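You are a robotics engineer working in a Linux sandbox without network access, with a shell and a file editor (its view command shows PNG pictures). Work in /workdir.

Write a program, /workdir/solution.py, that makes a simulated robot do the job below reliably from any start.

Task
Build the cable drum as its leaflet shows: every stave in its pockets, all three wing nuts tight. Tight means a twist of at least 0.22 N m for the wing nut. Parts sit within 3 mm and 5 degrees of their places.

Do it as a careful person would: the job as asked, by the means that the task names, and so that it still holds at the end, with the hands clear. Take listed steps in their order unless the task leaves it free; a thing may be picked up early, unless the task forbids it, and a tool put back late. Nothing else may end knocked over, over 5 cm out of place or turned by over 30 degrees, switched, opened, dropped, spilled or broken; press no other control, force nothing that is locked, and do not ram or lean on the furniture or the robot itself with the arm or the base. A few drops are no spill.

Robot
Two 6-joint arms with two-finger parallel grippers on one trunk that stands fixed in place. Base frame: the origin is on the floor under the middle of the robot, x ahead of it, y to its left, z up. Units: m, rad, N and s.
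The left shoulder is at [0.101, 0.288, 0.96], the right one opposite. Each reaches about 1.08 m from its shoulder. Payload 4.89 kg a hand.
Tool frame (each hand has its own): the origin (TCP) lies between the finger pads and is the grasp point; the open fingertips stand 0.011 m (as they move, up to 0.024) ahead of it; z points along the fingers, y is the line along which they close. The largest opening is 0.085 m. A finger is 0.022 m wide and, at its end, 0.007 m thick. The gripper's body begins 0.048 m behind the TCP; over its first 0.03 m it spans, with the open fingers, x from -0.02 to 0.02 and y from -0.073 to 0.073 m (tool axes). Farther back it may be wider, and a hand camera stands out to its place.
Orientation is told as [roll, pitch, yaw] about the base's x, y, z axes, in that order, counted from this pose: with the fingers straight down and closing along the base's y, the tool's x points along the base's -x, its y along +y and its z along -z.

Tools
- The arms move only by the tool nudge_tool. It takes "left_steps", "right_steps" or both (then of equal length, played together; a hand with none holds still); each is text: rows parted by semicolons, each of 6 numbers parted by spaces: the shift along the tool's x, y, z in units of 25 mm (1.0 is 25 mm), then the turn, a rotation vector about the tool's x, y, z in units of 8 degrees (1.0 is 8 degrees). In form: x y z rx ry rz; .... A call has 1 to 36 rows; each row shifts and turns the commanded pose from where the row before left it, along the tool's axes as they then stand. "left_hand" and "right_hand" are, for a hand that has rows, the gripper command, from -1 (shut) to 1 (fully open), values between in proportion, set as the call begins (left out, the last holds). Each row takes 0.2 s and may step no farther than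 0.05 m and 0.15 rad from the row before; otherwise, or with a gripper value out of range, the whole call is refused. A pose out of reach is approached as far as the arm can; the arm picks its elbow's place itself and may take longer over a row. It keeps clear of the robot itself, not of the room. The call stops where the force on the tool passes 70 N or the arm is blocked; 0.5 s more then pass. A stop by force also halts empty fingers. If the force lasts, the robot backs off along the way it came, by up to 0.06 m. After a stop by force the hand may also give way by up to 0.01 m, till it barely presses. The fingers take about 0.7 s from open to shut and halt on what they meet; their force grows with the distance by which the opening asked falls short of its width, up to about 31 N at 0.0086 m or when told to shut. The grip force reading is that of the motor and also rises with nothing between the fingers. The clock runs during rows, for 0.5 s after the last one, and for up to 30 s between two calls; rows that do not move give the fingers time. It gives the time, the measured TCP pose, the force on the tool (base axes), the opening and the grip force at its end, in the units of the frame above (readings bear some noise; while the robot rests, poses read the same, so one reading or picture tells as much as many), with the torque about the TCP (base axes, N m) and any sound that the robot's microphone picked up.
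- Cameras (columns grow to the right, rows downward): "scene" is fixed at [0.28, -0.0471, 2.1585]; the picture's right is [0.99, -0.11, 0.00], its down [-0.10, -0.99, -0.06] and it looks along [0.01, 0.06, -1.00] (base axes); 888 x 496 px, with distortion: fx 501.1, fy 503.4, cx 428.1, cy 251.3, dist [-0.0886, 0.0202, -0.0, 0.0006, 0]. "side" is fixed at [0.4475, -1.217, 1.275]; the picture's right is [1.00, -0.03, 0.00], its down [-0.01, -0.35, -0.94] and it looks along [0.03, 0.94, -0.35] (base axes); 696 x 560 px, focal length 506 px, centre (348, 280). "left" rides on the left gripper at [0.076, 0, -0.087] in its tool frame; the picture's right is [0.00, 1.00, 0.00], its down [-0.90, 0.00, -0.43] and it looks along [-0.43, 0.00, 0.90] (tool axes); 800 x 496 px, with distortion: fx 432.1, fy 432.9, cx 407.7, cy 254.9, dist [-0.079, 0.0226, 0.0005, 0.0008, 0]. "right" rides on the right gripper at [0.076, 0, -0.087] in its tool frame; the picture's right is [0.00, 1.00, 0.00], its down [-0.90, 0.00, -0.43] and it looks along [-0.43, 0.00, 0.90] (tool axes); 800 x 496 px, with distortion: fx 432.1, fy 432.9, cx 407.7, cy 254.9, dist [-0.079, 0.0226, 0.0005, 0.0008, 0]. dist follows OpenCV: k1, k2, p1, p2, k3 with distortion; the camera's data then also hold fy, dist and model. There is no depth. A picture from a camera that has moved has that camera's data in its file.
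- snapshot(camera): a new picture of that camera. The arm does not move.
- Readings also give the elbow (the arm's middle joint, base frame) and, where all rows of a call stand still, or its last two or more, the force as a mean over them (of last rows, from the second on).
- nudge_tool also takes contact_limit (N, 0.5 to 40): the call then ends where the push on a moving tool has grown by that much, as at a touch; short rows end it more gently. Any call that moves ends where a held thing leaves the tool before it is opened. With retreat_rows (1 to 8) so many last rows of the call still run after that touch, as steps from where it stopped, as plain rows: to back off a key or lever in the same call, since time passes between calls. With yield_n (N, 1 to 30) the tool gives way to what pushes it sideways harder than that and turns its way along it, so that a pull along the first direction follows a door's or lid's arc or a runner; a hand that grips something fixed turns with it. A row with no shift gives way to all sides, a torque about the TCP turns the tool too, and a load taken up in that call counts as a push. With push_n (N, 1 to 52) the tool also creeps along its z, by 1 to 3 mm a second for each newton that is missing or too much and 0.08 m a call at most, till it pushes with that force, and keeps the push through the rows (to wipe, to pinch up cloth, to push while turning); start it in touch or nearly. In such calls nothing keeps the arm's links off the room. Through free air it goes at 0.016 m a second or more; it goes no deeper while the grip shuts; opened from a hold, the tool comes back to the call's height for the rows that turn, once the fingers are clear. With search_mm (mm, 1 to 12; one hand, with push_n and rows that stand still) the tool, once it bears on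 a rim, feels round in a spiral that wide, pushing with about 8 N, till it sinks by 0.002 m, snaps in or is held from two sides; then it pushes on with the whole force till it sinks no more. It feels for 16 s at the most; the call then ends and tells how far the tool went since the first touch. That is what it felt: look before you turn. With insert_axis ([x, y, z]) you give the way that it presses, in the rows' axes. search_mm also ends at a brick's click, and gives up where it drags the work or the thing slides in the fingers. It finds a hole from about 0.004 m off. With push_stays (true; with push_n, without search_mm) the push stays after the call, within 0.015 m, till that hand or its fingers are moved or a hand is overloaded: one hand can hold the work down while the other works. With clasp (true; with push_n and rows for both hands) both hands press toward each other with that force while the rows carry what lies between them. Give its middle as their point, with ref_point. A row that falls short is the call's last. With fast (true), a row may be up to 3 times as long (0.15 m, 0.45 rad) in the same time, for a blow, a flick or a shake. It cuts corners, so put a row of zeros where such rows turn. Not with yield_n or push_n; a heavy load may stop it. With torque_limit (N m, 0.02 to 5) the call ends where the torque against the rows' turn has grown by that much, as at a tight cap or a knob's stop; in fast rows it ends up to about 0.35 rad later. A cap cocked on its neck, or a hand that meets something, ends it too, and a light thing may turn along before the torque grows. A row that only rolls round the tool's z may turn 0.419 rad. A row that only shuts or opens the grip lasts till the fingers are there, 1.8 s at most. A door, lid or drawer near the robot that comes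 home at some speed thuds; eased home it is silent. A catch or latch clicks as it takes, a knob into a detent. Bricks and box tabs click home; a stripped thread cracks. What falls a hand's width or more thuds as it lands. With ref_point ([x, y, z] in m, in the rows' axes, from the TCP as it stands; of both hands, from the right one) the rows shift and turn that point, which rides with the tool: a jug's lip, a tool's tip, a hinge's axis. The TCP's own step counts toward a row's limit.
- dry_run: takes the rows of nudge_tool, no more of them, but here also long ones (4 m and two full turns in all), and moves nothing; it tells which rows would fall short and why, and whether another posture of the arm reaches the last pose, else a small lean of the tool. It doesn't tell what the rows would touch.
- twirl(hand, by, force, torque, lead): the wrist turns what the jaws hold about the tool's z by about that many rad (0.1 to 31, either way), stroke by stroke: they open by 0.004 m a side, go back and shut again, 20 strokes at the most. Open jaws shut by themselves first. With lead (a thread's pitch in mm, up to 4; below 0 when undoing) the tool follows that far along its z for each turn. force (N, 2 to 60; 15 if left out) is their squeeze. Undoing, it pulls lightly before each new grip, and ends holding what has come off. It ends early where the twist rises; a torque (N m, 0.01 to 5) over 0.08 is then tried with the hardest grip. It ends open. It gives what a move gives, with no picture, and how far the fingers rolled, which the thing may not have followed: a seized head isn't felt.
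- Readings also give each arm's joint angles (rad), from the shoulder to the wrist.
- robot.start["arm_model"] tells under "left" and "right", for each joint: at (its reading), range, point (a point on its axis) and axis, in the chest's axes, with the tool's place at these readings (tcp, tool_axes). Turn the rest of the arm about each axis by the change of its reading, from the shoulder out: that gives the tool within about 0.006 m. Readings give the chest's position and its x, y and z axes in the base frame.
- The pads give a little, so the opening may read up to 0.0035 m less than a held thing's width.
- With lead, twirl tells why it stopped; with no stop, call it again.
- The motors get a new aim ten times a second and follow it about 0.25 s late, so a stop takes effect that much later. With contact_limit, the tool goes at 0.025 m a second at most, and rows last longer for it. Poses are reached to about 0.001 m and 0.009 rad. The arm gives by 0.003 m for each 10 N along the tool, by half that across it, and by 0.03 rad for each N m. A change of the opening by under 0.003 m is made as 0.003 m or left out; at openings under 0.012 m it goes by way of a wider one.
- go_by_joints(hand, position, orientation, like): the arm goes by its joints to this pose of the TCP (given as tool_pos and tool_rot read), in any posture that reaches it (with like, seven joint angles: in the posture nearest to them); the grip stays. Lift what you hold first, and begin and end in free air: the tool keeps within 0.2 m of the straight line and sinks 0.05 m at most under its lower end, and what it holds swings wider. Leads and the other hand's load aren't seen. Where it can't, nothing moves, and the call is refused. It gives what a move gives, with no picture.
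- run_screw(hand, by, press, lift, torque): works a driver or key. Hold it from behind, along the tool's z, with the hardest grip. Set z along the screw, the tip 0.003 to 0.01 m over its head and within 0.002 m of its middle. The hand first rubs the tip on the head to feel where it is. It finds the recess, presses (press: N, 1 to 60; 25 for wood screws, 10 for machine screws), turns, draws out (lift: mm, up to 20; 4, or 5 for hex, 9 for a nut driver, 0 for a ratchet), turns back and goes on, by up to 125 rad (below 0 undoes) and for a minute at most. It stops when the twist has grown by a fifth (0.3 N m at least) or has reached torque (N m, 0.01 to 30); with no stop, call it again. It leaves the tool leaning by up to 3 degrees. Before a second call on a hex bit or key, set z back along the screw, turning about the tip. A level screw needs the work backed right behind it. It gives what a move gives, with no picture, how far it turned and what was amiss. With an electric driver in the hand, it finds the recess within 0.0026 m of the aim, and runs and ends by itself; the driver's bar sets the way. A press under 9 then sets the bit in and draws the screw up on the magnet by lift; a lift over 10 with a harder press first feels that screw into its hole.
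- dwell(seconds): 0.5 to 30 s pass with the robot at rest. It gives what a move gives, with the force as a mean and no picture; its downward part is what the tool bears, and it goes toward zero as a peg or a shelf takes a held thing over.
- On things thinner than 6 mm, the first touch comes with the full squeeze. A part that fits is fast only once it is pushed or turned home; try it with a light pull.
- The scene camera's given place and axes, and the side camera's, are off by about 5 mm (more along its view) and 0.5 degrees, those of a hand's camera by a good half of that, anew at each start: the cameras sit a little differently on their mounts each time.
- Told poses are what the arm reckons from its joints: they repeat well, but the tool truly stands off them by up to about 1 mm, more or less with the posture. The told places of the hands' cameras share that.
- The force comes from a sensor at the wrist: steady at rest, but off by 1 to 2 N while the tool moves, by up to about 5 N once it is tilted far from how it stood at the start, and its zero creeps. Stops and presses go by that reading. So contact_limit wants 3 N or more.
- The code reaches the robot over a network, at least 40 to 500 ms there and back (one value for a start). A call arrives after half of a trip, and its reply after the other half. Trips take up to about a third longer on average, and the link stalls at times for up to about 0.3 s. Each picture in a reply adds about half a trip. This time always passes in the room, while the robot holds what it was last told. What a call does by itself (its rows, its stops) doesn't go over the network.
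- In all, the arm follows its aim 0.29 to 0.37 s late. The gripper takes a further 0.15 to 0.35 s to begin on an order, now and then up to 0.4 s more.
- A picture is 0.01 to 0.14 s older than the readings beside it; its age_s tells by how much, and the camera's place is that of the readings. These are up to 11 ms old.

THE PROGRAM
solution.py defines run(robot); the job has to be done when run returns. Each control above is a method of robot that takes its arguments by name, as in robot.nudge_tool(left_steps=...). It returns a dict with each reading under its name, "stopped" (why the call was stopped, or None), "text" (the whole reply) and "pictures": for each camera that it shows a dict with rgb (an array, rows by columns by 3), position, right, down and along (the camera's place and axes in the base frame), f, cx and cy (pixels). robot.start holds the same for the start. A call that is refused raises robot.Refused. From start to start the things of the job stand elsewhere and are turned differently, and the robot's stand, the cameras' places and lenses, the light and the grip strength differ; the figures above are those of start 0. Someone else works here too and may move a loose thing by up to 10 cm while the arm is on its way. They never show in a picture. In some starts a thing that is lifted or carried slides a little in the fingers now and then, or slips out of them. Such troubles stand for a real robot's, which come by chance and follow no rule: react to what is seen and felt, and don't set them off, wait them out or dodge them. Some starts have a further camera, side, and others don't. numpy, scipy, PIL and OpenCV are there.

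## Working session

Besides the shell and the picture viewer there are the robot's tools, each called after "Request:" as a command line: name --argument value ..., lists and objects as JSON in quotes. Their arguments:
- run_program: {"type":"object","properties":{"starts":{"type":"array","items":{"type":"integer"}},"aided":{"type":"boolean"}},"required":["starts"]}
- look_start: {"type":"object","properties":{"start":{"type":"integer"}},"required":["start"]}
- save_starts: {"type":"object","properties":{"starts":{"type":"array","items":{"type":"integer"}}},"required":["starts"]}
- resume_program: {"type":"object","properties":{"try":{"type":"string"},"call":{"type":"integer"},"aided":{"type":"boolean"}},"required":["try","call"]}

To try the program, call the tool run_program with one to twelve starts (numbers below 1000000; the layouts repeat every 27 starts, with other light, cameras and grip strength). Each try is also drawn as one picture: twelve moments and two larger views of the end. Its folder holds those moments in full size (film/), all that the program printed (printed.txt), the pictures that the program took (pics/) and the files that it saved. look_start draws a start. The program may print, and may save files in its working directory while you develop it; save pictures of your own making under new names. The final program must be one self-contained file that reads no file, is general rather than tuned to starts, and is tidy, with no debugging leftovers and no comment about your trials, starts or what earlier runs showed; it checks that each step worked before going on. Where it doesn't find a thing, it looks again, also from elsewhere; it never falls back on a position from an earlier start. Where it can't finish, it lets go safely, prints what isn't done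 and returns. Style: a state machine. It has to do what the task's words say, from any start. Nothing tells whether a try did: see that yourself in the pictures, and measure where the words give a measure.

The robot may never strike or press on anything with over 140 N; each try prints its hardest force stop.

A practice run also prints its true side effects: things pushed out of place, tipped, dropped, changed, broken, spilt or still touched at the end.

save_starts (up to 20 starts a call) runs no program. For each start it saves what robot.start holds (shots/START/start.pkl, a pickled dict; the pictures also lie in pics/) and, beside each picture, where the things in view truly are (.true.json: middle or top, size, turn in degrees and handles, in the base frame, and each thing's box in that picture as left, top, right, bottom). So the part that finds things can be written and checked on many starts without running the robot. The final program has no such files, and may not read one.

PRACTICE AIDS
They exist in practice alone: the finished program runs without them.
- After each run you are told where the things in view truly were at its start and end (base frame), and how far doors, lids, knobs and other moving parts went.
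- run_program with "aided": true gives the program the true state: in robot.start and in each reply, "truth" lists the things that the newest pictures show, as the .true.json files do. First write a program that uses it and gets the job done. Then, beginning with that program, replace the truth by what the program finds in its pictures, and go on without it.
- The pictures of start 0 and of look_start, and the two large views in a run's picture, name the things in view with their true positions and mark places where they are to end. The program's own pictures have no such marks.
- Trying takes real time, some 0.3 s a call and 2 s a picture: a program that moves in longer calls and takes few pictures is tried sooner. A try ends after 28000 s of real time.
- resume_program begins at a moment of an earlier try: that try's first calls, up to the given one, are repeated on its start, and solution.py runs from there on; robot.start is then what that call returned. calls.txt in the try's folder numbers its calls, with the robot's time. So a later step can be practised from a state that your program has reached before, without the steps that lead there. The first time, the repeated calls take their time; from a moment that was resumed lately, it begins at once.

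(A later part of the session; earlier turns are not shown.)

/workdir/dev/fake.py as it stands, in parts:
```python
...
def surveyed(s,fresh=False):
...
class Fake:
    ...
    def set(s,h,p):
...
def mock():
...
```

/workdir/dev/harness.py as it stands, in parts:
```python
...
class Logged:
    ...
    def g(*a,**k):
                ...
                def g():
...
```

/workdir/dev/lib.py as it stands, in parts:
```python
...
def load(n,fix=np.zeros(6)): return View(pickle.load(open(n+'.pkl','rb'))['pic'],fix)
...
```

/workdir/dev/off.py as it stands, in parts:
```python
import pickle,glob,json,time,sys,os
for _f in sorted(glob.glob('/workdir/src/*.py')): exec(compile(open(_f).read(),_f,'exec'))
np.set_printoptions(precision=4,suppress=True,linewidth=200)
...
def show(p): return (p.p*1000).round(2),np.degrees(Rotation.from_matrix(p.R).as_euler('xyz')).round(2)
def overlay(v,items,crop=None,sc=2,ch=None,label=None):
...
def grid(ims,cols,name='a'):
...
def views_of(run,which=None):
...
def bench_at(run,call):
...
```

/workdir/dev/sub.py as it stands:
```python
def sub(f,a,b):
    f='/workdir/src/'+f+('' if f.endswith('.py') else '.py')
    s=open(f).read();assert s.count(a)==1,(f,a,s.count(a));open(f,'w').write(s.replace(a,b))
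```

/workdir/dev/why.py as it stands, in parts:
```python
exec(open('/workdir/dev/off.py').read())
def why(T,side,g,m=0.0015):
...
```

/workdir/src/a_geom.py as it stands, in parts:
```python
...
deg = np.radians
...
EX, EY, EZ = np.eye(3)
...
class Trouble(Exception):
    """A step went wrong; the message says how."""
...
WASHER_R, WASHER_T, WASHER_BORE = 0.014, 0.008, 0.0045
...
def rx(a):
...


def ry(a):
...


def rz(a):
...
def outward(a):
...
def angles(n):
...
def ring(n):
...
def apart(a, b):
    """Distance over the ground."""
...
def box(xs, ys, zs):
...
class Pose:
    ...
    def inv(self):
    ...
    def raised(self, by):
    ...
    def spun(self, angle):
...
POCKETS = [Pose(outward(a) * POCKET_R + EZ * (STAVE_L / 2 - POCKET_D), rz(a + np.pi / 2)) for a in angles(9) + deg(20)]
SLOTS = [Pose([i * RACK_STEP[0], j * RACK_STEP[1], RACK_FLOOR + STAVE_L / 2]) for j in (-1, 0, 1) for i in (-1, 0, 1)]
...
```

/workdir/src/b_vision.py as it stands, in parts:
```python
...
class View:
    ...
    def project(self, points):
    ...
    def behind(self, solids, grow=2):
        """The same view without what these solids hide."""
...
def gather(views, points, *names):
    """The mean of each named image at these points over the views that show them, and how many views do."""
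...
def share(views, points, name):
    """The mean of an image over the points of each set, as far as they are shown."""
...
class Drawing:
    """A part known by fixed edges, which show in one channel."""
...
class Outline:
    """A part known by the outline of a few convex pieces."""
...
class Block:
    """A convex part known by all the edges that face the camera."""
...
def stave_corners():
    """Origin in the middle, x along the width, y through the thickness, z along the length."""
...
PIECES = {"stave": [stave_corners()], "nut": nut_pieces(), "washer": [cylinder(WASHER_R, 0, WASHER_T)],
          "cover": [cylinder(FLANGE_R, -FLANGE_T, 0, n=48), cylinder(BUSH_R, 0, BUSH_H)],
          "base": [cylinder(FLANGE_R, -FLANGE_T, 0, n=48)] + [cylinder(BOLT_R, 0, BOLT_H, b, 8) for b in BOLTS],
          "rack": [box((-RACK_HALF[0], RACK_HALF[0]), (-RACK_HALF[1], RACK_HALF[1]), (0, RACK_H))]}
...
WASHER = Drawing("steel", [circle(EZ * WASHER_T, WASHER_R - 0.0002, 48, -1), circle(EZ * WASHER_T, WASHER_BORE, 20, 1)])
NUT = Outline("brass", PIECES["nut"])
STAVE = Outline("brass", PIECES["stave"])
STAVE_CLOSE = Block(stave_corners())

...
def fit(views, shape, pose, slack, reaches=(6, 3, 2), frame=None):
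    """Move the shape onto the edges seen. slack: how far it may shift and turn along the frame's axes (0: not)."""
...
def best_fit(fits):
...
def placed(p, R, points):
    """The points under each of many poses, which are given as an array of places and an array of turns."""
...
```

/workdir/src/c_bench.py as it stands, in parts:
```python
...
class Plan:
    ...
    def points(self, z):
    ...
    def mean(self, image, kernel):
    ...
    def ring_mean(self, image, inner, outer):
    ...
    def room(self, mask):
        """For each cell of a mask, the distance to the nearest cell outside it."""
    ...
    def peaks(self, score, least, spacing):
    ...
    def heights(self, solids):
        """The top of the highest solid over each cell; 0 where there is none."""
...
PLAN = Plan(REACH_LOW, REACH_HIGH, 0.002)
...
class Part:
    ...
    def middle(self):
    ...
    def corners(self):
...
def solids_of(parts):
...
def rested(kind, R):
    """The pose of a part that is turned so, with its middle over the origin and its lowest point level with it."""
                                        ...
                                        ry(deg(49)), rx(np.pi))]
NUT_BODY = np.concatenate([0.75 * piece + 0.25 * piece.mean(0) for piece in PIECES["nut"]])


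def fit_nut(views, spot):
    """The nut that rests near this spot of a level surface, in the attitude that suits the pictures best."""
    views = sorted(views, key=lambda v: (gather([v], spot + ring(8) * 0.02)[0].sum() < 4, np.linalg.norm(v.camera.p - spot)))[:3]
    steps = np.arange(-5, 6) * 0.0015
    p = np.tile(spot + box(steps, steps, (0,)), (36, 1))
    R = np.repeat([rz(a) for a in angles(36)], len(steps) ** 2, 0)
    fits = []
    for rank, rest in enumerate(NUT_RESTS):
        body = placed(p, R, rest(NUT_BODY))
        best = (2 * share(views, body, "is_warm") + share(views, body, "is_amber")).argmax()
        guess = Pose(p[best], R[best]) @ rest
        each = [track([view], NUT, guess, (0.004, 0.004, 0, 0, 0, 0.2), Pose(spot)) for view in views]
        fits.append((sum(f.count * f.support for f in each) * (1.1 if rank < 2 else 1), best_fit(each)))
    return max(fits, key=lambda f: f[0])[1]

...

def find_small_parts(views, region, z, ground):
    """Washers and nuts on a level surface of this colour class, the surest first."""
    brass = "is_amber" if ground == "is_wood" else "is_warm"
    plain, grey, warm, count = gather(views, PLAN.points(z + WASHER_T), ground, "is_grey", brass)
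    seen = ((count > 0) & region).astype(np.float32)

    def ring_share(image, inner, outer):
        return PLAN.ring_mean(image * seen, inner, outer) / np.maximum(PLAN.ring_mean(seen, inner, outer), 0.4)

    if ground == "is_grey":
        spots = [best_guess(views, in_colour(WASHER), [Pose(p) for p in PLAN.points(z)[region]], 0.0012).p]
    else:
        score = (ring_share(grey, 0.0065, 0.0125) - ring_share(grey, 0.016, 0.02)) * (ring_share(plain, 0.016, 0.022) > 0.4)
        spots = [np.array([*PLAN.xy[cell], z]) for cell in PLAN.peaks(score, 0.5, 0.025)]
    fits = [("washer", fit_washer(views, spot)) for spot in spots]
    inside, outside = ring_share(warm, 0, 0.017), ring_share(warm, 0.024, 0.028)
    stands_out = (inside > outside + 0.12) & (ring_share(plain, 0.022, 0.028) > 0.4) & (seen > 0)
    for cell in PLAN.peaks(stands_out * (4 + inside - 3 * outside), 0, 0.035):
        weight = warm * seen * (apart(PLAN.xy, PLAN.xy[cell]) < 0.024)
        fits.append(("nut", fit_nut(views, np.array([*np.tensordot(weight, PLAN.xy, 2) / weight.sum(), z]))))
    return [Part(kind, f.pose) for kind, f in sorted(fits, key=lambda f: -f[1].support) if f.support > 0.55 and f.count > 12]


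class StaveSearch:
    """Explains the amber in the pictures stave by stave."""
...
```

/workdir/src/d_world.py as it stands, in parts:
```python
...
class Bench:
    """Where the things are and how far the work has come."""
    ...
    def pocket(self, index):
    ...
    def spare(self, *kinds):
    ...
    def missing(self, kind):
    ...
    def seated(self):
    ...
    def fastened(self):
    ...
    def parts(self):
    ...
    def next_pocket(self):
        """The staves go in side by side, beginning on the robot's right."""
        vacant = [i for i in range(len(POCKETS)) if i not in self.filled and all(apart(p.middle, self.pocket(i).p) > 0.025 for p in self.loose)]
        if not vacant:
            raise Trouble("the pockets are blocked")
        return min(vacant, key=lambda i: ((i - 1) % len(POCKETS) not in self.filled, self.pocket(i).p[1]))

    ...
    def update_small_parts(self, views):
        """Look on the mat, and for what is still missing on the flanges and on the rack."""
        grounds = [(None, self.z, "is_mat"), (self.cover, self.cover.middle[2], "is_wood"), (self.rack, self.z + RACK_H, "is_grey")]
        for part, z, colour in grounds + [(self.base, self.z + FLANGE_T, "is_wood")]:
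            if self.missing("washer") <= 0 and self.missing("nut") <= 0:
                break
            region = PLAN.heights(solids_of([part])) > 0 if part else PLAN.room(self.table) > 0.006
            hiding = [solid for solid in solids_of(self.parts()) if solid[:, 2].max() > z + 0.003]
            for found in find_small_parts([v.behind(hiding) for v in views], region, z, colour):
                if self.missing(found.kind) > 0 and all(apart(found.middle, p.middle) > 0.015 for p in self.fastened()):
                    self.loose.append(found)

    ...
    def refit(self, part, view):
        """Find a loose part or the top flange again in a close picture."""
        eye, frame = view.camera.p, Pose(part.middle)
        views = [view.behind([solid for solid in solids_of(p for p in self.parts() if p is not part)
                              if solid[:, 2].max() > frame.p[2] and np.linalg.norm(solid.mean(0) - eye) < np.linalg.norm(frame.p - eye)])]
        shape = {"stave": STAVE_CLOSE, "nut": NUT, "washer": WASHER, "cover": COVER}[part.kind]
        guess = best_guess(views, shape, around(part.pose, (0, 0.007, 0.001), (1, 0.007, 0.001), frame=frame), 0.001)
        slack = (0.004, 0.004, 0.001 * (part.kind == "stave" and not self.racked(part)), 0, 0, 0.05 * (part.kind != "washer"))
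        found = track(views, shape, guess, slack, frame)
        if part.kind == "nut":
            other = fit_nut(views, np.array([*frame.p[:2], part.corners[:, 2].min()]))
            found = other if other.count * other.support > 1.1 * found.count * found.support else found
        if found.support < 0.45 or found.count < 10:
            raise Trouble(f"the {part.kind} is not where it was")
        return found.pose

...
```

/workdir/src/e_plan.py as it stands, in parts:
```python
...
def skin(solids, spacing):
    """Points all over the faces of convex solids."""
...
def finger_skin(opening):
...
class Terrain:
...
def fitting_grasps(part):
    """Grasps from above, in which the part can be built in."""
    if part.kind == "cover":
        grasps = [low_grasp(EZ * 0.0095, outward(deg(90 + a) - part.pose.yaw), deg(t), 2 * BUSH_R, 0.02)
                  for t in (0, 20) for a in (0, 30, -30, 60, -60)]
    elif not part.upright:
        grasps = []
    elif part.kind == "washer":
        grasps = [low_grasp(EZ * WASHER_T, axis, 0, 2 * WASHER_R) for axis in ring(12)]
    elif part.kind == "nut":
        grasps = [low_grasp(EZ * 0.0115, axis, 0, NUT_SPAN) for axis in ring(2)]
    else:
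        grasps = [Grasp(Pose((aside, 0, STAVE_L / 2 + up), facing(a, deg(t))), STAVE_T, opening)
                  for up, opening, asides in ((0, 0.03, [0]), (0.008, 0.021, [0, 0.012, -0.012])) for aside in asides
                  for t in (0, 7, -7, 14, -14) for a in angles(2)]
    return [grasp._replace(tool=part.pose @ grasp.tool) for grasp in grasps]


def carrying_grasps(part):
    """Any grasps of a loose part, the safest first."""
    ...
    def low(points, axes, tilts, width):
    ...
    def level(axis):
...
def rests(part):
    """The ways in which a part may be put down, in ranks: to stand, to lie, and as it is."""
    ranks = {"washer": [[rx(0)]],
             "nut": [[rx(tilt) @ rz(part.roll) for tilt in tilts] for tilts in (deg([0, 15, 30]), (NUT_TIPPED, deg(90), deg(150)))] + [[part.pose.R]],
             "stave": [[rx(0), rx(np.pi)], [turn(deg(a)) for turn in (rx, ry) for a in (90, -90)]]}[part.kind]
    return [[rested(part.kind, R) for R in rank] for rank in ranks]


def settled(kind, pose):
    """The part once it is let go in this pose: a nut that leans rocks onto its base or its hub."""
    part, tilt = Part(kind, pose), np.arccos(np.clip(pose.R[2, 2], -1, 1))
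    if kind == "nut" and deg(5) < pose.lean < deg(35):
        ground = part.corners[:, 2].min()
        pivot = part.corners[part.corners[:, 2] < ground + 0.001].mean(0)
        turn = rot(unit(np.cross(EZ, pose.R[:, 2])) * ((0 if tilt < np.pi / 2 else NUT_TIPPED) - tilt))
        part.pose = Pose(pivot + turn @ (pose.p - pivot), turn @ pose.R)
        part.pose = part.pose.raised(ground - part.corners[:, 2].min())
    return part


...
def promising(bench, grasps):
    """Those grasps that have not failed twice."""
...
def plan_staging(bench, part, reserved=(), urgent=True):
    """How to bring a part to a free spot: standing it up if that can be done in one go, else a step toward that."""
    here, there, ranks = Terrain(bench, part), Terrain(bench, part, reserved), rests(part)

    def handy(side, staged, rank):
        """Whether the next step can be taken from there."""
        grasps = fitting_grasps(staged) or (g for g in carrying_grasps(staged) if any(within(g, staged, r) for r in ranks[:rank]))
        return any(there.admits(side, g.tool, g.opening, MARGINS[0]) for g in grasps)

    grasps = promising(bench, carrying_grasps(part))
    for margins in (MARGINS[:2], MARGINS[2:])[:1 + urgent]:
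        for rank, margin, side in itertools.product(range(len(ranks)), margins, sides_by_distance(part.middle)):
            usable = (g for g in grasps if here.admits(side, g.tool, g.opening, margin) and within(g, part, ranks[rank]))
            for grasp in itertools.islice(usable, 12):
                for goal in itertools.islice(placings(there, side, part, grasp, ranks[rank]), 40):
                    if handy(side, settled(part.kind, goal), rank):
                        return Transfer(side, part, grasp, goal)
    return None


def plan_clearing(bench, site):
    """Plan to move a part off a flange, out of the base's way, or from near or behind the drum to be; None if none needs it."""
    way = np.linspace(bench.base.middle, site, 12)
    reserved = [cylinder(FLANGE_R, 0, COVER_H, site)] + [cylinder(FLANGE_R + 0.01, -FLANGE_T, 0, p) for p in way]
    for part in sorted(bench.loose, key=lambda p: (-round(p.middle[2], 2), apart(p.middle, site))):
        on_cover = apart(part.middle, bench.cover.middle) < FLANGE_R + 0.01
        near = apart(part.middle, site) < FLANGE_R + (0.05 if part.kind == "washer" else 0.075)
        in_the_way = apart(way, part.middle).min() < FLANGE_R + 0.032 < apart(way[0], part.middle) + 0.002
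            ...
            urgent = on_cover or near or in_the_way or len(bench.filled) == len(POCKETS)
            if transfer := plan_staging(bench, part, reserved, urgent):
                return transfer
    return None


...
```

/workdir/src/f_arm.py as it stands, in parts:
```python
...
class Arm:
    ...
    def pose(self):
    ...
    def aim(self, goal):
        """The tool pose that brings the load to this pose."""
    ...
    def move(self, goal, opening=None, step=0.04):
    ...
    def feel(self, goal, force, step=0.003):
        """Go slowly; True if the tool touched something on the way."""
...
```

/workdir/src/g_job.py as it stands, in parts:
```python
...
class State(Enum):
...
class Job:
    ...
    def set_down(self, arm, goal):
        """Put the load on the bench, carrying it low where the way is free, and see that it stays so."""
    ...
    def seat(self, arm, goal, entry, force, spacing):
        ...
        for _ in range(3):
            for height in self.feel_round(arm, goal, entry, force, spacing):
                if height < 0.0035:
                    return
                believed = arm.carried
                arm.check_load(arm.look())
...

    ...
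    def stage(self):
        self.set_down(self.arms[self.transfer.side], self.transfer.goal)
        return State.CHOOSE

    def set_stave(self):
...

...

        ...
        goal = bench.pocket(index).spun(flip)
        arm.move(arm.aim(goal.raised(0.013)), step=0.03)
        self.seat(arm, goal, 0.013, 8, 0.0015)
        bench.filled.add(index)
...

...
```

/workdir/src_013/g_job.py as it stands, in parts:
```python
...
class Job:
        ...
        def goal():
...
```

```bash
cd /workdir; cp -r src src_018; python3 - <<'E'
exec(open('dev/sub.py').read())
sub('b_vision','''STAVE = Outline("brass", PIECES["stave"])
STAVE_CLOSE = Block(stave_corners())''','''STAVE = Block(stave_corners())''')
sub('b_vision','''NUT = Outline(''','''# On edge, a washer's faces mirror the ground and only the top of its rim shows.
WASHER_ON_EDGE = Drawing("steel", [[[e * WASHER_R + EZ * z, np.cross(EZ, e), bright * EZ] for e in ring(48) if e[1] > 0.6]
                                   for z, bright in ((0, 1), (WASHER_T, -1))])
NUT = Outline(''')
import glob
for f in glob.glob('src/*.py')+glob.glob('dev/*.py'):
    s=open(f).read()
    if 'STAVE_CLOSE' in s: open(f,'w').write(s.replace('STAVE_CLOSE','STAVE'))
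sub('c_bench','''NUT_BODY = np.concatenate([0.75 * piece + 0.25 * piece.mean(0) for piece in PIECES["nut"]])


def fit_nut(views, spot):
    """The nut that rests near this spot of a level surface, in the attitude that suits the pictures best."""
    views = sorted(views, key=lambda v: (gather([v], spot + ring(8) * 0.02)[0].sum() < 4, np.linalg.norm(v.camera.p - spot)))[:3]
    steps = np.arange(-5, 6) * 0.0015
    p = np.tile(spot + box(steps, steps, (0,)), (36, 1))
    R = np.repeat([rz(a) for a in angles(36)], len(steps) ** 2, 0)
    fits = []
''','''NUT_BODY = np.concatenate([0.75 * piece + 0.25 * piece.mean(0) for piece in PIECES["nut"]])


def nearest_views(views, spot):
    return sorted(views, key=lambda v: (gather([v], spot + ring(8) * 0.02)[0].sum() < 4, np.linalg.norm(v.camera.p - spot)))[:3]


def stances(spot, yaws):
    """Positions round a spot, each in all of these turns."""
    steps = np.arange(-5, 6) * 0.0015
    return np.tile(spot + box(steps, steps, (0,)), (len(yaws), 1)), np.repeat([rz(a) for a in yaws], len(steps) ** 2, 0)


def fit_nut(views, spot):
    """The nut that rests near this spot of a level surface, in the attitude that suits the pictures best."""
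    views, (p, R), fits = nearest_views(views, spot), stances(spot, angles(36)), []
''')
sub('c_bench','''def find_small_parts(views''','''def fit_washer_on_edge(views, spot):
    views, (p, R), rest = nearest_views(views, spot), stances(spot, angles(36)[:18]), rested("washer", rx(deg(90)))
    rim = np.array([rest(outward(deg(a)) * WASHER_R + EZ * z) for a in range(30, 151, 10) for z in (0.001, WASHER_T - 0.001)])
    best = share(views, placed(p, R, rim), "is_grey").argmax()
    guess = Pose(p[best], R[best])
    return best_fit(fit([view], WASHER_ON_EDGE, guess @ rest, (0.001, 0.003, 0, 0, 0, 0.1), (4, 2), guess) for view in views)


def find_small_parts(views''')
sub('c_bench','''        fits.append(("nut", fit_nut(views, np.array([*np.tensordot(weight, PLAN.xy, 2) / weight.sum(), z]))))
    return [Part(kind, f.pose) for kind, f in sorted(fits, key=lambda f: -f[1].support) if f.support > 0.55 and f.count > 12]
''','''        spot = np.array([*np.tensordot(weight, PLAN.xy, 2) / weight.sum(), z])
        nut = fit_nut(views, spot)
        if share(views, nut.pose(NUT_BODY), "is_amber") > 0.2 + 2 * share(views, spot + ring(40) * 0.03 + EZ * WASHER_T, brass):
            fits.append(("nut", nut))
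    fits.sort(key=lambda f: -f[1].support)
    if ground != "is_grey":
        top = gather(views, PLAN.points(z + 2 * WASHER_R - 0.002), "is_grey")[0]
        score = PLAN.ring_mean(top, 0, 0.007) * (ring_share(plain, 0.022, 0.028) > 0.8) * (inside < 0.1) * seen
        fits += [("washer", fit_washer_on_edge(views, np.array([*PLAN.xy[cell], z]))) for cell in PLAN.peaks(score, 0.4, 0.03)]
    return [Part(kind, f.pose) for kind, f in fits if f.support > 0.55 and f.count > 12]
''')
sub('d_world','''                if self.missing(found.kind) > 0 and all(apart(found.middle, p.middle) > 0.015 for p in self.fastened()):
                    self.loose.append(found)''','''                others = self.fastened() + self.spare(found.kind)
                if self.missing(found.kind) > 0 and all(apart(found.middle, p.middle) > 0.018 for p in others):
                    self.loose.append(found)''')
sub('d_world','''        if part.kind == "nut":
            other = fit_nut(views, np.array([*frame.p[:2], part.corners[:, 2].min()]))
            found = other if other.count * other.support > 1.1 * found.count * found.support else found
''','''        spot = np.array([*frame.p[:2], part.corners[:, 2].min()])
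        if part.kind == "nut":
            other = fit_nut(views, spot)
            found = other if other.count * other.support > 1.1 * found.count * found.support else found
        elif part.kind == "washer" and not part.upright:
            found = fit_washer_on_edge(views, spot)
''')
sub('d_world','''        vacant = [i for i in range(len(POCKETS)) if i not in self.filled and all(apart(p.middle, self.pocket(i).p) > 0.025 for p in self.loose)]
''','''        litter, mouth = PLAN.heights(solids_of(self.loose)), box((-0.02, 0, 0.02), (-0.005, 0.005), (0,))
        vacant = [i for i in range(len(POCKETS)) if i not in self.filled and not litter[PLAN.index(self.pocket(i)(mouth))].any()]
''')
sub('e_plan','''    if part.kind == "washer":
        return low([pose.p], ring(36)[:18], (0, -15, -25, -35, -45, 20, -55), 2 * WASHER_R)
''','''    if part.kind == "washer":
        axes = ring(36)[:18] if part.upright else level(pose.R[:, 0])
        return low([part.middle], axes, (0, -15, -25, -35, -45, 20, -55), 2 * WASHER_R)
''')
sub('e_plan','''ranks = {"washer": [[rx(0)]],''','''ranks = {"washer": [[rx(tilt) for tilt in deg([0, 30, 50])]],''')
sub('e_plan','''    """The part once it is let go in this pose: a nut that leans rocks onto its base or its hub."""''','''    """The part once it is let go in this pose: a washer that leans falls flat, a nut rocks onto its base or its hub."""''')
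sub('e_plan','''    if kind == "nut" and deg(5) < pose.lean < deg(35):''','''    if deg(5) < pose.lean < deg({"washer": 60, "nut": 35}.get(kind, 0)):''')
sub('e_plan','grasps = promising(bench, carrying_grasps(part))','grasps = promising(bench, carrying_grasps(part) + fitting_grasps(part))')
sub('e_plan','''def plan_clearing(bench, site):''','''def plan_unblocking(bench, part):
    """Plan to take a stave out of the ring again, where the ring keeps the hand from a part; None if that is no help."""
    bare = copy.copy(bench)
    bare.filled = set()
    wanted = bench.filled and plan_staging(bare, part)
    if not wanted:
        return None
    fingers = wanted.grasp.tool(finger_skin(wanted.grasp.opening))
    index = min(bench.filled, key=lambda i: apart(fingers, bench.pocket(i).p).min())
    bench.filled.remove(index)
    bench.loose.append(Part("stave", bench.pocket(index)))
    return plan_staging(bench, bench.loose[-1])


def plan_clearing(bench, site):''')
sub('e_plan','''            if transfer := plan_staging(bench, part, reserved, urgent):''','''            if transfer := plan_staging(bench, part, reserved, urgent) or near and plan_unblocking(bench, part):''')
sub('g_job','''        self.set_down(self.arms[self.transfer.side], self.transfer.goal)
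        return State.CHOOSE''','''        """Where the top flange has lain on the drum, it may have knocked the staves."""
        self.set_down(self.arms[self.transfer.side], self.transfer.goal)
        return State.SURVEY if self.transfer.part.kind == "cover" else State.CHOOSE''')
sub('g_job','''        arm.move(arm.aim(goal.raised(0.013)), step=0.03)
''','''        arm.move(arm.aim(goal.raised(0.03)), step=0.03)
        if arm.feel(arm.aim(goal.raised(0.013)), 8, 0.005):
            raise Trouble("something lies over the pocket")
''')
sub('g_job','''                if height < 0.0035:
                    return
''','''                if height < -0.0045:
                    raise Trouble(f"the {arm.load.kind} finds no seat")
                if height < 0.0035:
                    return
''')
E
grep -h "feel" runs/01[678]_start*/debug.txt | grep -c .; python3 - <<'E'
import glob,re,numpy as np
H={'STAVE':[],'COVER':[],'WASHER':[]}
for f in glob.glob('/workdir/runs/01[4678]_start*/debug.txt'):
    st=None;last=None;z=None
    for l in open(f):
        m=re.search(r'UPDATE \d+ z ([\d.]+)',l)
        if m: z=float(m[1])
        if l[0]=='[':
            if st and last is not None and 'RECOVER' not in l: H[st].append(last)
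            m=re.match(r'\[\d+\] SET_(\w+)',l);st=m and m[1];last=None
        m=re.search(r'feel.*load \[(.*)\]',l)
        if m and st: last=float(m[1].split()[2])-z-{'STAVE':57,'COVER':114,'WASHER':114}[st]
for k,v in H.items(): print(k,len(v),np.round(np.percentile(v,[0,2,10,50,90,100]),1))
E
```

```text
567
STAVE 139 [-5.8 -0.1  0.3  0.5  0.9  2.9]
COVER 11 [-1.  -1.  -1.  -0.1  0.6  1. ]
WASHER 29 [-0.3 -0.2 -0.2  0.1  0.3  0.7]
```

```bash
cd /workdir; sed -i 's/if height < -0.0045:/if height < -0.0035:/' src/g_job.py; cat > /tmp/v6.py <<'E'
exec(open('/workdir/dev/off.py').read())
runs=[('018_start34',281,299),('018_start34',301,317),('018_start34',281,329),('018_start41',737,755),('018_start41',847,865),('018_start30',731,749),('018_start30',771,791),('018_start30',799,817),('018_start30',825,845),('018_start30',867,885)]
runs+=[(os.path.basename(r),0,19) for r in sorted(glob.glob('runs/01[3-8]_start*'))[::2] if os.path.exists(r+'/state_19.gz')]
_m=Bench.missing
for run,a,c in runs[int(sys.argv[1])::2]:
    b=bench_at(run,c);V=views_of(run,lambda s:a<s['call']<=c);b.loose=b.spare('stave');b.missing=lambda k:1 if k!='stave' else 0
    if b.fixtures is None: b.fixtures=b.clutter>1
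    t=time.time();b.update_small_parts(V)
    print(run,c,'%.0fs'%(time.time()-t),*[f"{p.kind[0]}{'' if p.upright or p.kind=='nut' else 'E%.0f'%np.degrees(p.pose.yaw)}{(p.middle*1000).round().astype(int).tolist()}".replace(' ','') for p in b.spare('nut','washer')],flush=True)
E
export OMP_NUM_THREADS=1; python3 /tmp/v6.py 0 > /tmp/a0.txt 2>&1 & python3 /tmp/v6.py 1 > /tmp/a1.txt 2>&1; wait; cat /tmp/a0.txt /tmp/a1.txt
```

```text
018_start34 299 18s n[730,209,750] n[703,417,750] n[619,201,748] wE91[765,130,868]
018_start34 329 23s n[703,417,750] n[619,202,748] n[728,208,750] wE97[765,126,868]
018_start41 865 18s n[643,324,748] n[671,181,750] wE-0[753,130,867]
018_start30 791 20s n[692,295,749] n[769,106,865] n[732,125,764]
018_start30 845 22s n[693,295,749] n[779,72,865]
013_start13 19 13s n[653,132,748] n[635,326,748] n[782,93,748] w[720,238,743] w[997,233,743] w[1009,118,743] w[812,142,764] n[853,-148,768]
013_start17 19 24s n[624,-46,748] w[729,346,743] w[690,430,743] w[712,273,743] n[872,405,748] n[608,52,748] n[843,-81,763]
014_start21 19 13s n[640,-38,748] w[708,273,743] w[985,116,743] n[685,113,748] n[838,105,748] w[766,221,743]
015_start1 19 16s n[633,-33,748] n[623,-201,748] w[676,246,743] w[914,90,743] n[719,103,748] w[770,230,743]
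016_start51 19 13s n[641,138,748] n[678,31,748] n[741,410,748] w[701,135,744] w[691,-32,744] w[638,350,744] w[805,145,765]
017_start37 19 11s w[981,201,742] w[969,41,742] n[947,385,747] w[777,404,742] n[643,195,747] n[720,340,747] wE89[710,-310,796]
018_start41 19 12s n[643,324,748] n[644,-2,748] w[632,-73,743] n[622,244,748] w[679,154,743] w[778,143,743] n[820,35,765]
018_start34 317 20s n[703,417,750] n[619,202,748] n[730,208,750]
018_start41 755 18s n[643,325,748] n[708,204,747]
018_start30 749 15s n[692,295,749] n[759,251,749]
018_start30 817 18s n[692,296,749] n[778,97,865]
018_start30 885 16s n[692,296,749] n[761,154,751]
013_start15 19 17s w[663,-153,744] w[703,432,744] n[900,100,748] n[713,189,748] w[770,385,744] n[642,334,748]
013_start19 19 13s w[675,17,743] w[698,168,743] n[757,380,748] n[720,-124,748] n[673,297,748] w[1012,286,743]
014_start23 19 14s n[822,366,749] w[767,105,744] w[944,37,744] n[692,329,747] w[1021,3,744] n[659,216,749]
016_start48 19 15s n[640,-39,748] n[685,113,748] n[838,106,748] w[985,116,743] w[765,221,743] w[708,273,743]
017_start29 19 8s n[702,373,748] n[618,301,748] w[711,192,743] w[1067,317,743] w[724,310,743] n[835,398,748] w[806,142,764]
018_start30 19 15s n[868,117,749] n[724,106,749] w[647,-130,744] w[992,176,744] w[638,218,744] n[758,251,749]
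```

```bash
cd /workdir; cat > /tmp/v7.py <<'E'
exec(open('/workdir/dev/off.py').read())
P=np.array([0.762,0.311,0.753]);ims=[]
for a,c in((281,299),(301,317),(281,329)):
    b=bench_at('018_start34',c);V=views_of('018_start34',lambda s:a<s['call']<=c);z=b.z
    V=[v.behind([s for s in solids_of(b.parts()) if s[:,2].max()>z+0.003]) for v in V]
    top=gather(V,PLAN.points(z+2*WASHER_R-0.002),'is_grey')[0];plain,count=gather(V,PLAN.points(z+WASHER_T),'is_mat');i=PLAN.index(P)
    s=PLAN.ring_mean(top,0,0.007);print(s[i[0]-3:i[0]+4,i[1]-3:i[1]+4].max(),PLAN.ring_mean(plain,0.022,0.028)[i])
    f=fit_washer_on_edge(V,np.array([*P[:2],z]));print(show(Pose(Part('washer',f.pose).middle,f.pose.R)),f.support,f.count)
    for v in nearest_views(V,P):
        q=v.project(P[None])[0];g=fit([v],WASHER_ON_EDGE,f.pose,(0.001,0.003,0,0,0,0.1),(4,2),Pose(f.pose.p,rz(f.pose.yaw)));print('   ',v.call,g.support,g.count)
        if len(ims)<12: ims+=[overlay(v,[(WASHER_ON_EDGE,f.pose)],(q[0]-35,q[1]-25,q[0]+35,q[1]+25),3,ch,label=v.call) for ch in('steel','is_grey')]
grid(ims,6)
E
OMP_NUM_THREADS=1 python3 /tmp/v7.py
```

```text
0.8385109 1.0
(array([763.41, 307.98, 753.71]), array([ 90.  ,   0.  , 120.66])) 0.8333333333333334 25
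    295 0.7666666666666667 23
    299 0.8333333333333334 25
    297 0.0 0Traceback (most recent call last):
  File "/tmp/v7.py", line 11, in <module>
    if len(ims)<12: ims+=[overlay(v,[(WASHER_ON_EDGE,f.pose)],(q[0]-35,q[1]-25,q[0]+35,q[1]+25),3,ch,label=v.call) for ch in('steel','is_grey')]
                          ~~~~~~~^^^^^^^^^^^^^^^^^^^^^^^^^^^^^^^^^^^^^^^^^^^^^^^^^^^^^^^^^^^^^^^^^^^^^^^^^^^^^^^^^
  File "<string>", line 23, in overlay
cv2.error: OpenCV(4.12.0) :-1: error: (-5:Bad argument) in function 'putText'
> Overload resolution failed:
>  - Layout of the output array img is incompatible with cv::Mat
>  - Expected Ptr<cv::UMat> for argument 'img'
```

View /workdir/v/a.png

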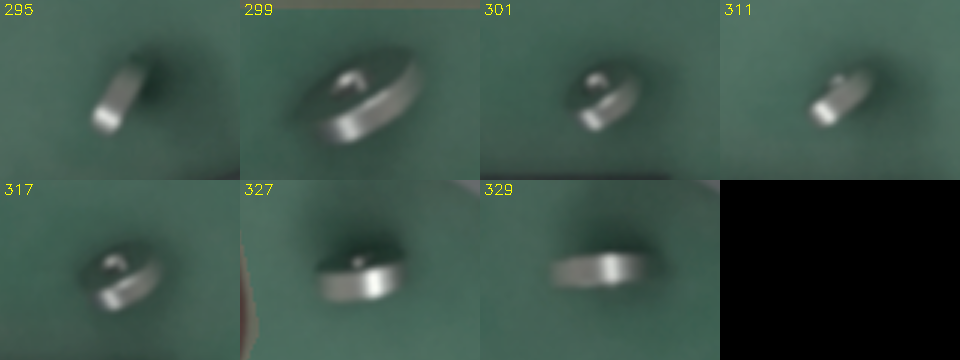

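```bash
cd /workdir; cat > /tmp/v7.py <<'E'
exec(open('/workdir/dev/off.py').read())
P=np.array([0.762,0.311,0.753]);ims=[]
_f=fit_washer_on_edge
def fit_washer_on_edge(V,s):
    f=_f(V,s);print('  cand',s,show(Pose(Part('washer',f.pose).middle,f.pose.R)),round(f.support,2),f.count);return f
for a,c in((281,299),(301,317),(281,329)):
    b=bench_at('018_start34',c);V=views_of('018_start34',lambda s:a<s['call']<=c);z=b.z;b.loose=[]
    print([(p.kind,p.middle) for p in find_small_parts([v.behind([s for s in solids_of(b.parts()) if s[:,2].max()>z+0.003]) for v in V],PLAN.room(b.table)>0.006,z,'is_mat') if p.kind=='washer'])
E
OMP_NUM_THREADS=1 python3 /tmp/v7.py
```

```text
  cand [ 0.68   -0.63    0.7397] (array([ 672.5 , -637.5 ,  753.71]), array([90.,  0.,  0.])) 0.0 0
  cand [1.     0.54   0.7397] (array([1008.81,  546.41,  753.71]), array([90. ,  0. , 51.2])) 0.03 1
  cand [1.03   0.54   0.7397] (array([1022.49,  538.45,  753.71]), array([90.  ,  0.  ,  0.25])) 0.13 4
  cand [1.06   0.542  0.7397] (array([1052.43,  536.37,  753.71]), array([90.  ,  0.  , -0.74])) 0.23 7
  cand [1.09   0.54   0.7397] (array([1082.39,  536.11,  753.71]), array([90.  ,  0.  , -1.01])) 0.2 6
  cand [ 1.116  -0.642   0.7397] (array([1108.5 , -649.5 ,  753.71]), array([90.,  0.,  0.])) 0.0 0
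  cand [1.12   0.542  0.7397] (array([1112.42,  536.26,  753.71]), array([90.  ,  0.  , -0.71])) 0.13 4
  cand [ 1.146  -0.642   0.7397] (array([1138.5 , -649.5 ,  753.71]), array([90.,  0.,  0.])) 0.0 0
  cand [1.15   0.54   0.7397] (array([1142.43,  536.17,  753.71]), array([90.  ,  0.  , -0.83])) 0.23 7
  cand [ 1.176  -0.64    0.7397] (array([1168.5 , -647.5 ,  753.71]), array([90.,  0.,  0.])) 0.0 0
  cand [1.18   0.542  0.7397] (array([1172.44,  536.22,  753.71]), array([90.  ,  0.  , -0.45])) 0.2 6
  cand [ 1.206  -0.64    0.7397] (array([1198.5 , -647.5 ,  753.71]), array([90.,  0.,  0.])) 0.0 0
[]
  cand [ 0.606  -0.64    0.7397] (array([ 598.5 , -647.5 ,  753.71]), array([90.,  0.,  0.])) 0.0 0
  cand [ 0.636  -0.642   0.7397] (array([ 628.5 , -649.5 ,  753.71]), array([90.,  0.,  0.])) 0.0 0
  cand [ 0.666  -0.642   0.7397] (array([ 658.5 , -649.5 ,  753.71]), array([90.,  0.,  0.])) 0.0 0
  cand [ 0.696  -0.642   0.7397] (array([ 688.5 , -649.5 ,  753.71]), array([90.,  0.,  0.])) 0.0 0
  cand [ 0.726  -0.642   0.7397] (array([ 718.5 , -649.5 ,  753.71]), array([90.,  0.,  0.])) 0.0 0
  cand [ 0.756  -0.642   0.7397] (array([ 748.5 , -649.5 ,  753.71]), array([90.,  0.,  0.])) 0.0 0
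  cand [ 0.786  -0.642   0.7397] (array([ 778.5 , -649.5 ,  753.71]), array([90.,  0.,  0.])) 0.0 0
  cand [ 0.816  -0.642   0.7397] (array([ 808.5 , -649.5 ,  753.71]), array([90.,  0.,  0.])) 0.0 0
  cand [ 0.846  -0.642   0.7397] (array([ 838.5 , -649.5 ,  753.71]), array([90.,  0.,  0.])) 0.0 0
  cand [ 0.876  -0.642   0.7397] (array([ 868.5 , -649.5 ,  753.71]), array([90.,  0.,  0.])) 0.0 0
  cand [ 0.912  -0.63    0.7397] (array([ 911.91, -637.15,  753.71]), array([90.  ,  0.  , 10.32])) 0.45 5
  cand [ 0.94   -0.642   0.7397] (array([ 932.5 , -649.5 ,  753.71]), array([90.,  0.,  0.])) 0.0 0
[]
  cand [ 0.604  -0.64    0.7397] (array([ 596.5 , -647.5 ,  753.71]), array([90.,  0.,  0.])) 0.0 0
  cand [ 0.634  -0.642   0.7397] (array([ 626.5 , -649.5 ,  753.71]), array([90.,  0.,  0.])) 0.0 0
  cand [ 0.664  -0.642   0.7397] (array([ 656.5 , -649.5 ,  753.71]), array([90.,  0.,  0.])) 0.0 0
  cand [ 1.116  -0.642   0.7397] (array([1108.5 , -649.5 ,  753.71]), array([90.,  0.,  0.])) 0.0 0
  cand [ 1.146  -0.642   0.7397] (array([1138.5 , -649.5 ,  753.71]), array([90.,  0.,  0.])) 0.0 0
  cand [ 1.176  -0.64    0.7397] (array([1168.5 , -647.5 ,  753.71]), array([90.,  0.,  0.])) 0.0 0
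  cand [1.18   0.542  0.7397] (array([1172.51,  544.17,  753.71]), array([90.  ,  0.  ,  0.32])) 0.5 7
  cand [ 1.206  -0.642   0.7397] (array([1198.5 , -649.5 ,  753.71]), array([90.,  0.,  0.])) 0.0 0
  cand [1.21   0.54   0.7397] (array([1202.43,  536.05,  753.71]), array([90.  ,  0.  , -0.74])) 0.23 7
  cand [1.24   0.542  0.7397] (array([1232.49,  536.54,  753.71]), array([90.  ,  0.  , -0.11])) 0.2 6
  cand [1.266  0.516  0.7397] (array([1273.31,  508.62,  753.71]), array([90.  ,  0.  , 59.82])) 0.0 0
  cand [ 0.93   -0.642   0.7397] (array([ 922.5 , -649.5 ,  753.71]), array([90.,  0.,  0.])) 0.0 0
[]
```

```bash
cd /workdir; python3 - <<'E'
exec(open('dev/sub.py').read())
sub('c_bench','''    if ground != "is_grey":
        top = gather(views, PLAN.points(z + 2 * WASHER_R - 0.002), "is_grey")[0]
        score = PLAN.ring_mean(top, 0, 0.007) * (ring_share(plain, 0.022, 0.028) > 0.8) * (inside < 0.1) * seen
''','''    if ground == "is_mat":
        top = gather(views, PLAN.points(z + 2 * WASHER_R - 0.002), "is_grey")[0]
        score = (PLAN.ring_mean(top, 0, 0.007) - 4 * PLAN.ring_mean(top, 0.022, 0.028)) * (inside < 0.1) * seen
''')
sub('c_bench','''    return best_fit(fit([view], WASHER_ON_EDGE, guess @ rest, (0.001, 0.003, 0, 0, 0, 0.1), (4, 2), guess) for view in views)''',
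'''    return best_fit(fit([view], WASHER_ON_EDGE, guess @ rest, (0.0005, 0.003, 0, 0, 0, 0.1), (4, 2), guess) for view in views)''')
E
export OMP_NUM_THREADS=1; python3 /tmp/v7.py; python3 /tmp/v6.py 0 > /tmp/a0.txt 2>&1 & python3 /tmp/v6.py 1 > /tmp/a1.txt 2>&1; wait; cat /tmp/a0.txt /tmp/a1.txt | grep E
```

```text
  cand [0.764  0.308  0.7397] (array([763.55, 307.76, 753.71]), array([ 90.  ,   0.  , 120.16])) 0.83 25
  cand [ 0.682  -0.63    0.7397] (array([ 674.5 , -636.  ,  753.71]), array([90.,  0., 10.])) 0.0 0
[('washer', array([0.7635, 0.3078, 0.7537]))]
  cand [0.764  0.308  0.7397] (array([761.32, 311.4 , 753.71]), array([ 90.  ,   0.  , 138.11])) 0.63 19
[('washer', array([0.7613, 0.3114, 0.7537]))]
  cand [0.764  0.308  0.7397] (array([762.78, 311.24, 753.71]), array([ 90.  ,   0.  , 126.31])) 1.0 30
[('washer', array([0.7628, 0.3112, 0.7537]))]
018_start34 299 18s n[730,209,750] n[703,417,750] n[619,201,748] wE120[764,308,754]
018_start34 329 22s n[703,417,750] n[619,202,748] n[728,208,750] wE126[763,311,754]
018_start34 317 23s n[703,417,750] n[619,202,748] n[730,208,750] wE138[761,311,754]
```

```bash
cd /workdir; cat > dev/mc2.py <<'E'
exec(open('/workdir/dev/fake.py').read().split("if __name__")[0])
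import io,contextlib
surveyed('11');mock()
def layout(seed):
    rng=np.random.default_rng(seed);b=bench_at('018_start46',252)
    b.base.pose=b.base.pose.spun(rng.uniform(0,6.3));b.filled=set();b.loose=[p for p in b.loose if p.kind!='stave' and p.middle[0]<0.9]
    k=int(rng.integers(0,9))
    for _ in range(k): b.filled.add(b.next_pocket())
    b.loose+=[Part('stave',b.rack.pose@s) for s in SLOTS[k+1:]]
    others=np.concatenate([skin([s],0.003) for s in solids_of([b.base])[1:]+solids_of(b.seated())])
    while True:
        r=0.11*np.sqrt(rng.random());R=rz(rng.uniform(0,6.3))@(rx(deg(90)) if rng.random()<0.8 else ry(deg(90)))
        p=Part('stave',Pose(b.base.middle+outward(rng.uniform(0,6.3))*r)@rested('stave',R))
        if not (np.abs(p.pose.inv()(others))<StaveSearch.HALF+0.001).all(1).any(): break
    b.loose.append(p);return b,k,r,p
if __name__=='__main__':
  for s in range(int(sys.argv[1]),int(sys.argv[2])):
    b,k,r,p=layout(s);t0=time.time();n=0
    while True:
        t=plan_clearing(b,b.base.middle)
        if t is None or t.part is p or n>8: break
        n+=1;b.loose=[q for q in b.loose if q is not t.part]+[settled(t.part.kind,t.goal)]
    print(s,'k',k,'r %.0f'%(r*1000),'flat' if p.middle[2]<0.77 else 'edge','removed',n,'ok t%.0f'%np.degrees(np.arcsin(-t.grasp.tool.R[2,0])) if t else 'BAD','%.0fs'%(time.time()-t0),flush=True)
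E
export OMP_NUM_THREADS=1; python3 dev/mc2.py 0 30 > /tmp/a0.txt 2>&1 & python3 dev/mc2.py 30 60 > /tmp/a1.txt 2>&1; wait; cat /tmp/a0.txt /tmp/a1.txt | sort -k5 -n | paste - - - | column -t -s$'\t'
```

```text
bash: column: command not found
```

```bash
cd /workdir; cat /tmp/a0.txt /tmp/a1.txt | sort -k5 -n | cut -c1-200 | head -80; ls src dev; wc -l src/*
```

```text
9 k 8 r 13 flat removed 0 BAD 1s
16 k 7 r 17 edge removed 0 BAD 1s
15 k 6 r 18 flat removed 1 ok t-55 2s
20 k 2 r 25 edge removed 0 ok t-45 1s
31 k 4 r 25 edge removed 2 ok t-35 3s
48 k 4 r 36 flat removed 0 ok t-45 0s
24 k 6 r 63 edge removed 0 ok t20 1s
28 k 1 r 63 edge removed 0 BAD 1s
53 k 6 r 63 flat removed 0 ok t-55 0s
23 k 3 r 71 flat removed 0 ok t-45 0s
21 k 3 r 72 edge removed 0 ok t-45 0s
59 k 6 r 72 flat removed 0 ok t-45 0s
47 k 4 r 75 edge removed 0 ok t-55 0s
54 k 2 r 76 flat removed 0 BAD 1s
26 k 4 r 78 edge removed 0 ok t-45 0s
30 k 6 r 78 flat removed 0 ok t-45 0s
58 k 5 r 80 edge removed 0 ok t-55 0s
37 k 5 r 81 edge removed 0 ok t-45 0s
17 k 0 r 82 flat removed 0 ok t-45 0s
1 k 6 r 86 flat removed 0 ok t-55 0s
7 k 6 r 86 flat removed 0 ok t-55 1s
18 k 1 r 88 flat removed 0 ok t-0 0s
50 k 6 r 91 flat removed 0 ok t-45 0s
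14 k 5 r 92 flat removed 0 ok t-45 0s
55 k 6 r 92 flat removed 0 ok t-55 0s
38 k 2 r 93 edge removed 0 ok t-20 0s
0 k 4 r 94 edge removed 0 ok t-45 0s
13 k 7 r 94 flat removed 0 ok t-45 0s
39 k 2 r 96 flat removed 0 ok t-45 0s
42 k 5 r 96 flat removed 0 ok t-45 0s
27 k 1 r 98 flat removed 0 ok t-45 0s
29 k 5 r 98 edge removed 2 ok t-0 3s
3 k 1 r 98 flat removed 0 ok t-45 0s
45 k 6 r 98 flat removed 0 ok t-20 0s
2 k 0 r 99 flat removed 0 ok t-45 0s
35 k 7 r 99 edge removed 0 ok t-45 0s
4 k 7 r 99 edge removed 0 ok t-45 0s
8 k 2 r 99 flat removed 0 ok t-45 0s
10 k 2 r 100 flat removed 0 ok t-55 1s
6 k 4 r 100 flat removed 0 ok t-0 1s
22 k 5 r 101 flat removed 0 ok t-45 0s
41 k 7 r 101 edge removed 0 ok t-45 0s
34 k 1 r 103 flat removed 0 ok t-0 0s
46 k 1 r 103 flat removed 0 ok t-0 1s
36 k 3 r 104 flat removed 0 ok t-45 0s
49 k 7 r 104 flat removed 0 ok t-45 0s
5 k 0 r 104 flat removed 0 ok t-45 0s
52 k 2 r 104 flat removed 0 ok t-0 1s
11 k 7 r 105 flat removed 0 ok t-45 1s
25 k 7 r 105 flat removed 0 ok t-20 1s
33 k 3 r 105 flat removed 0 ok t-45 0s
19 k 3 r 106 flat removed 0 ok t-45 0s
12 k 8 r 107 edge removed 0 ok t-0 1s
40 k 0 r 107 flat removed 0 ok t-45 0s
51 k 8 r 107 flat removed 1 ok t-55 1s
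32 k 7 r 108 edge removed 0 ok t-45 0s
43 k 3 r 108 flat removed 0 ok t-0 0s
57 k 7 r 108 flat removed 0 ok t-45 0s
44 k 7 r 109 flat removed 0 ok t-45 0s
56 k 3 r 109 flat removed 0 ok t35 0s
dev:
all27.py
around.py
base.py
build.py
calls.py
cfg.py
e7.py
e8.py
e9.py
fake.py
harness.py
holds.py
lib.py
mc.py
mc2.py
mont.py
off.py
sub.py
vis0.py
vis1.py
why.py
x_drops.py
x_nuts.py

src:
a_geom.py
b_vision.py
c_bench.py
d_world.py
e_plan.py
f_arm.py
g_job.py
   223 src/a_geom.py
   348 src/b_vision.py
   332 src/c_bench.py
   228 src/d_world.py
   310 src/e_plan.py
   170 src/f_arm.py
   459 src/g_job.py
  2070 total
```

```bash
cd /workdir; (OMP_NUM_THREADS=1 timeout 500 python3 dev/all27.py 0 5 > /tmp/r0.txt 2>&1 &  OMP_NUM_THREADS=1 timeout 500 python3 dev/all27.py 1 5 > /tmp/r1.txt 2>&1; wait); cat /tmp/r0.txt /tmp/r1.txt | cut -c1-150 | tail -40
```

```text
2 ok  t 820 real 5 far [('w', 1066, 316)]
4 ok  t 847 real 5 far []
6 ok  t 850 real 5 far []
8 ok  t 853 real 5 far [('w', 1055, 294)]
10 ok  t 863 real 6 far [('w', 970, 44), ('w', 982, 200)]
12 ok  t 810 real 7 far [('n', 965, 226)]
14 ok  t 885 real 5 far []
16 ok  t 846 real 5 far []
18 ok  t 827 real 4 far []
20 ok  t 863 real 5 far [('w', 1045, 329), ('w', 1034, 165)]
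22 ok  t 861 real 6 far [('w', 1047, 244)]
24 ok  t 861 real 5 far []
26 ok  t 871 real 8 far [('w', 1065, 293), ('n', 960, 169)]
1 ok  t 831 real 6 far [('w', 913, 88)]
3 ok  t 844 real 8 far [('w', 992, 172)]
5 ok  t 866 real 7 far [('w', 1049, 147)]
7 ok  t 822 real 5 far [('w', 1089, 264)]
9 ok  t 876 real 8 far [('n', 1022, 330), ('w', 996, 197)]
11 ok  t 834 real 5 far []
13 ok  t 882 real 7 far [('w', 996, 233), ('w', 1009, 118)]
15 ok  t 860 real 6 far []
17 ok  t 804 real 4 far []
19 ok  t 874 real 8 far [('w', 1014, 285)]
21 ok  t 891 real 6 far [('w', 986, 116)]
23 ok  t 910 real 6 far [('w', 943, 39), ('w', 1022, 2)]
25 ok  t 875 real 5 far []
```

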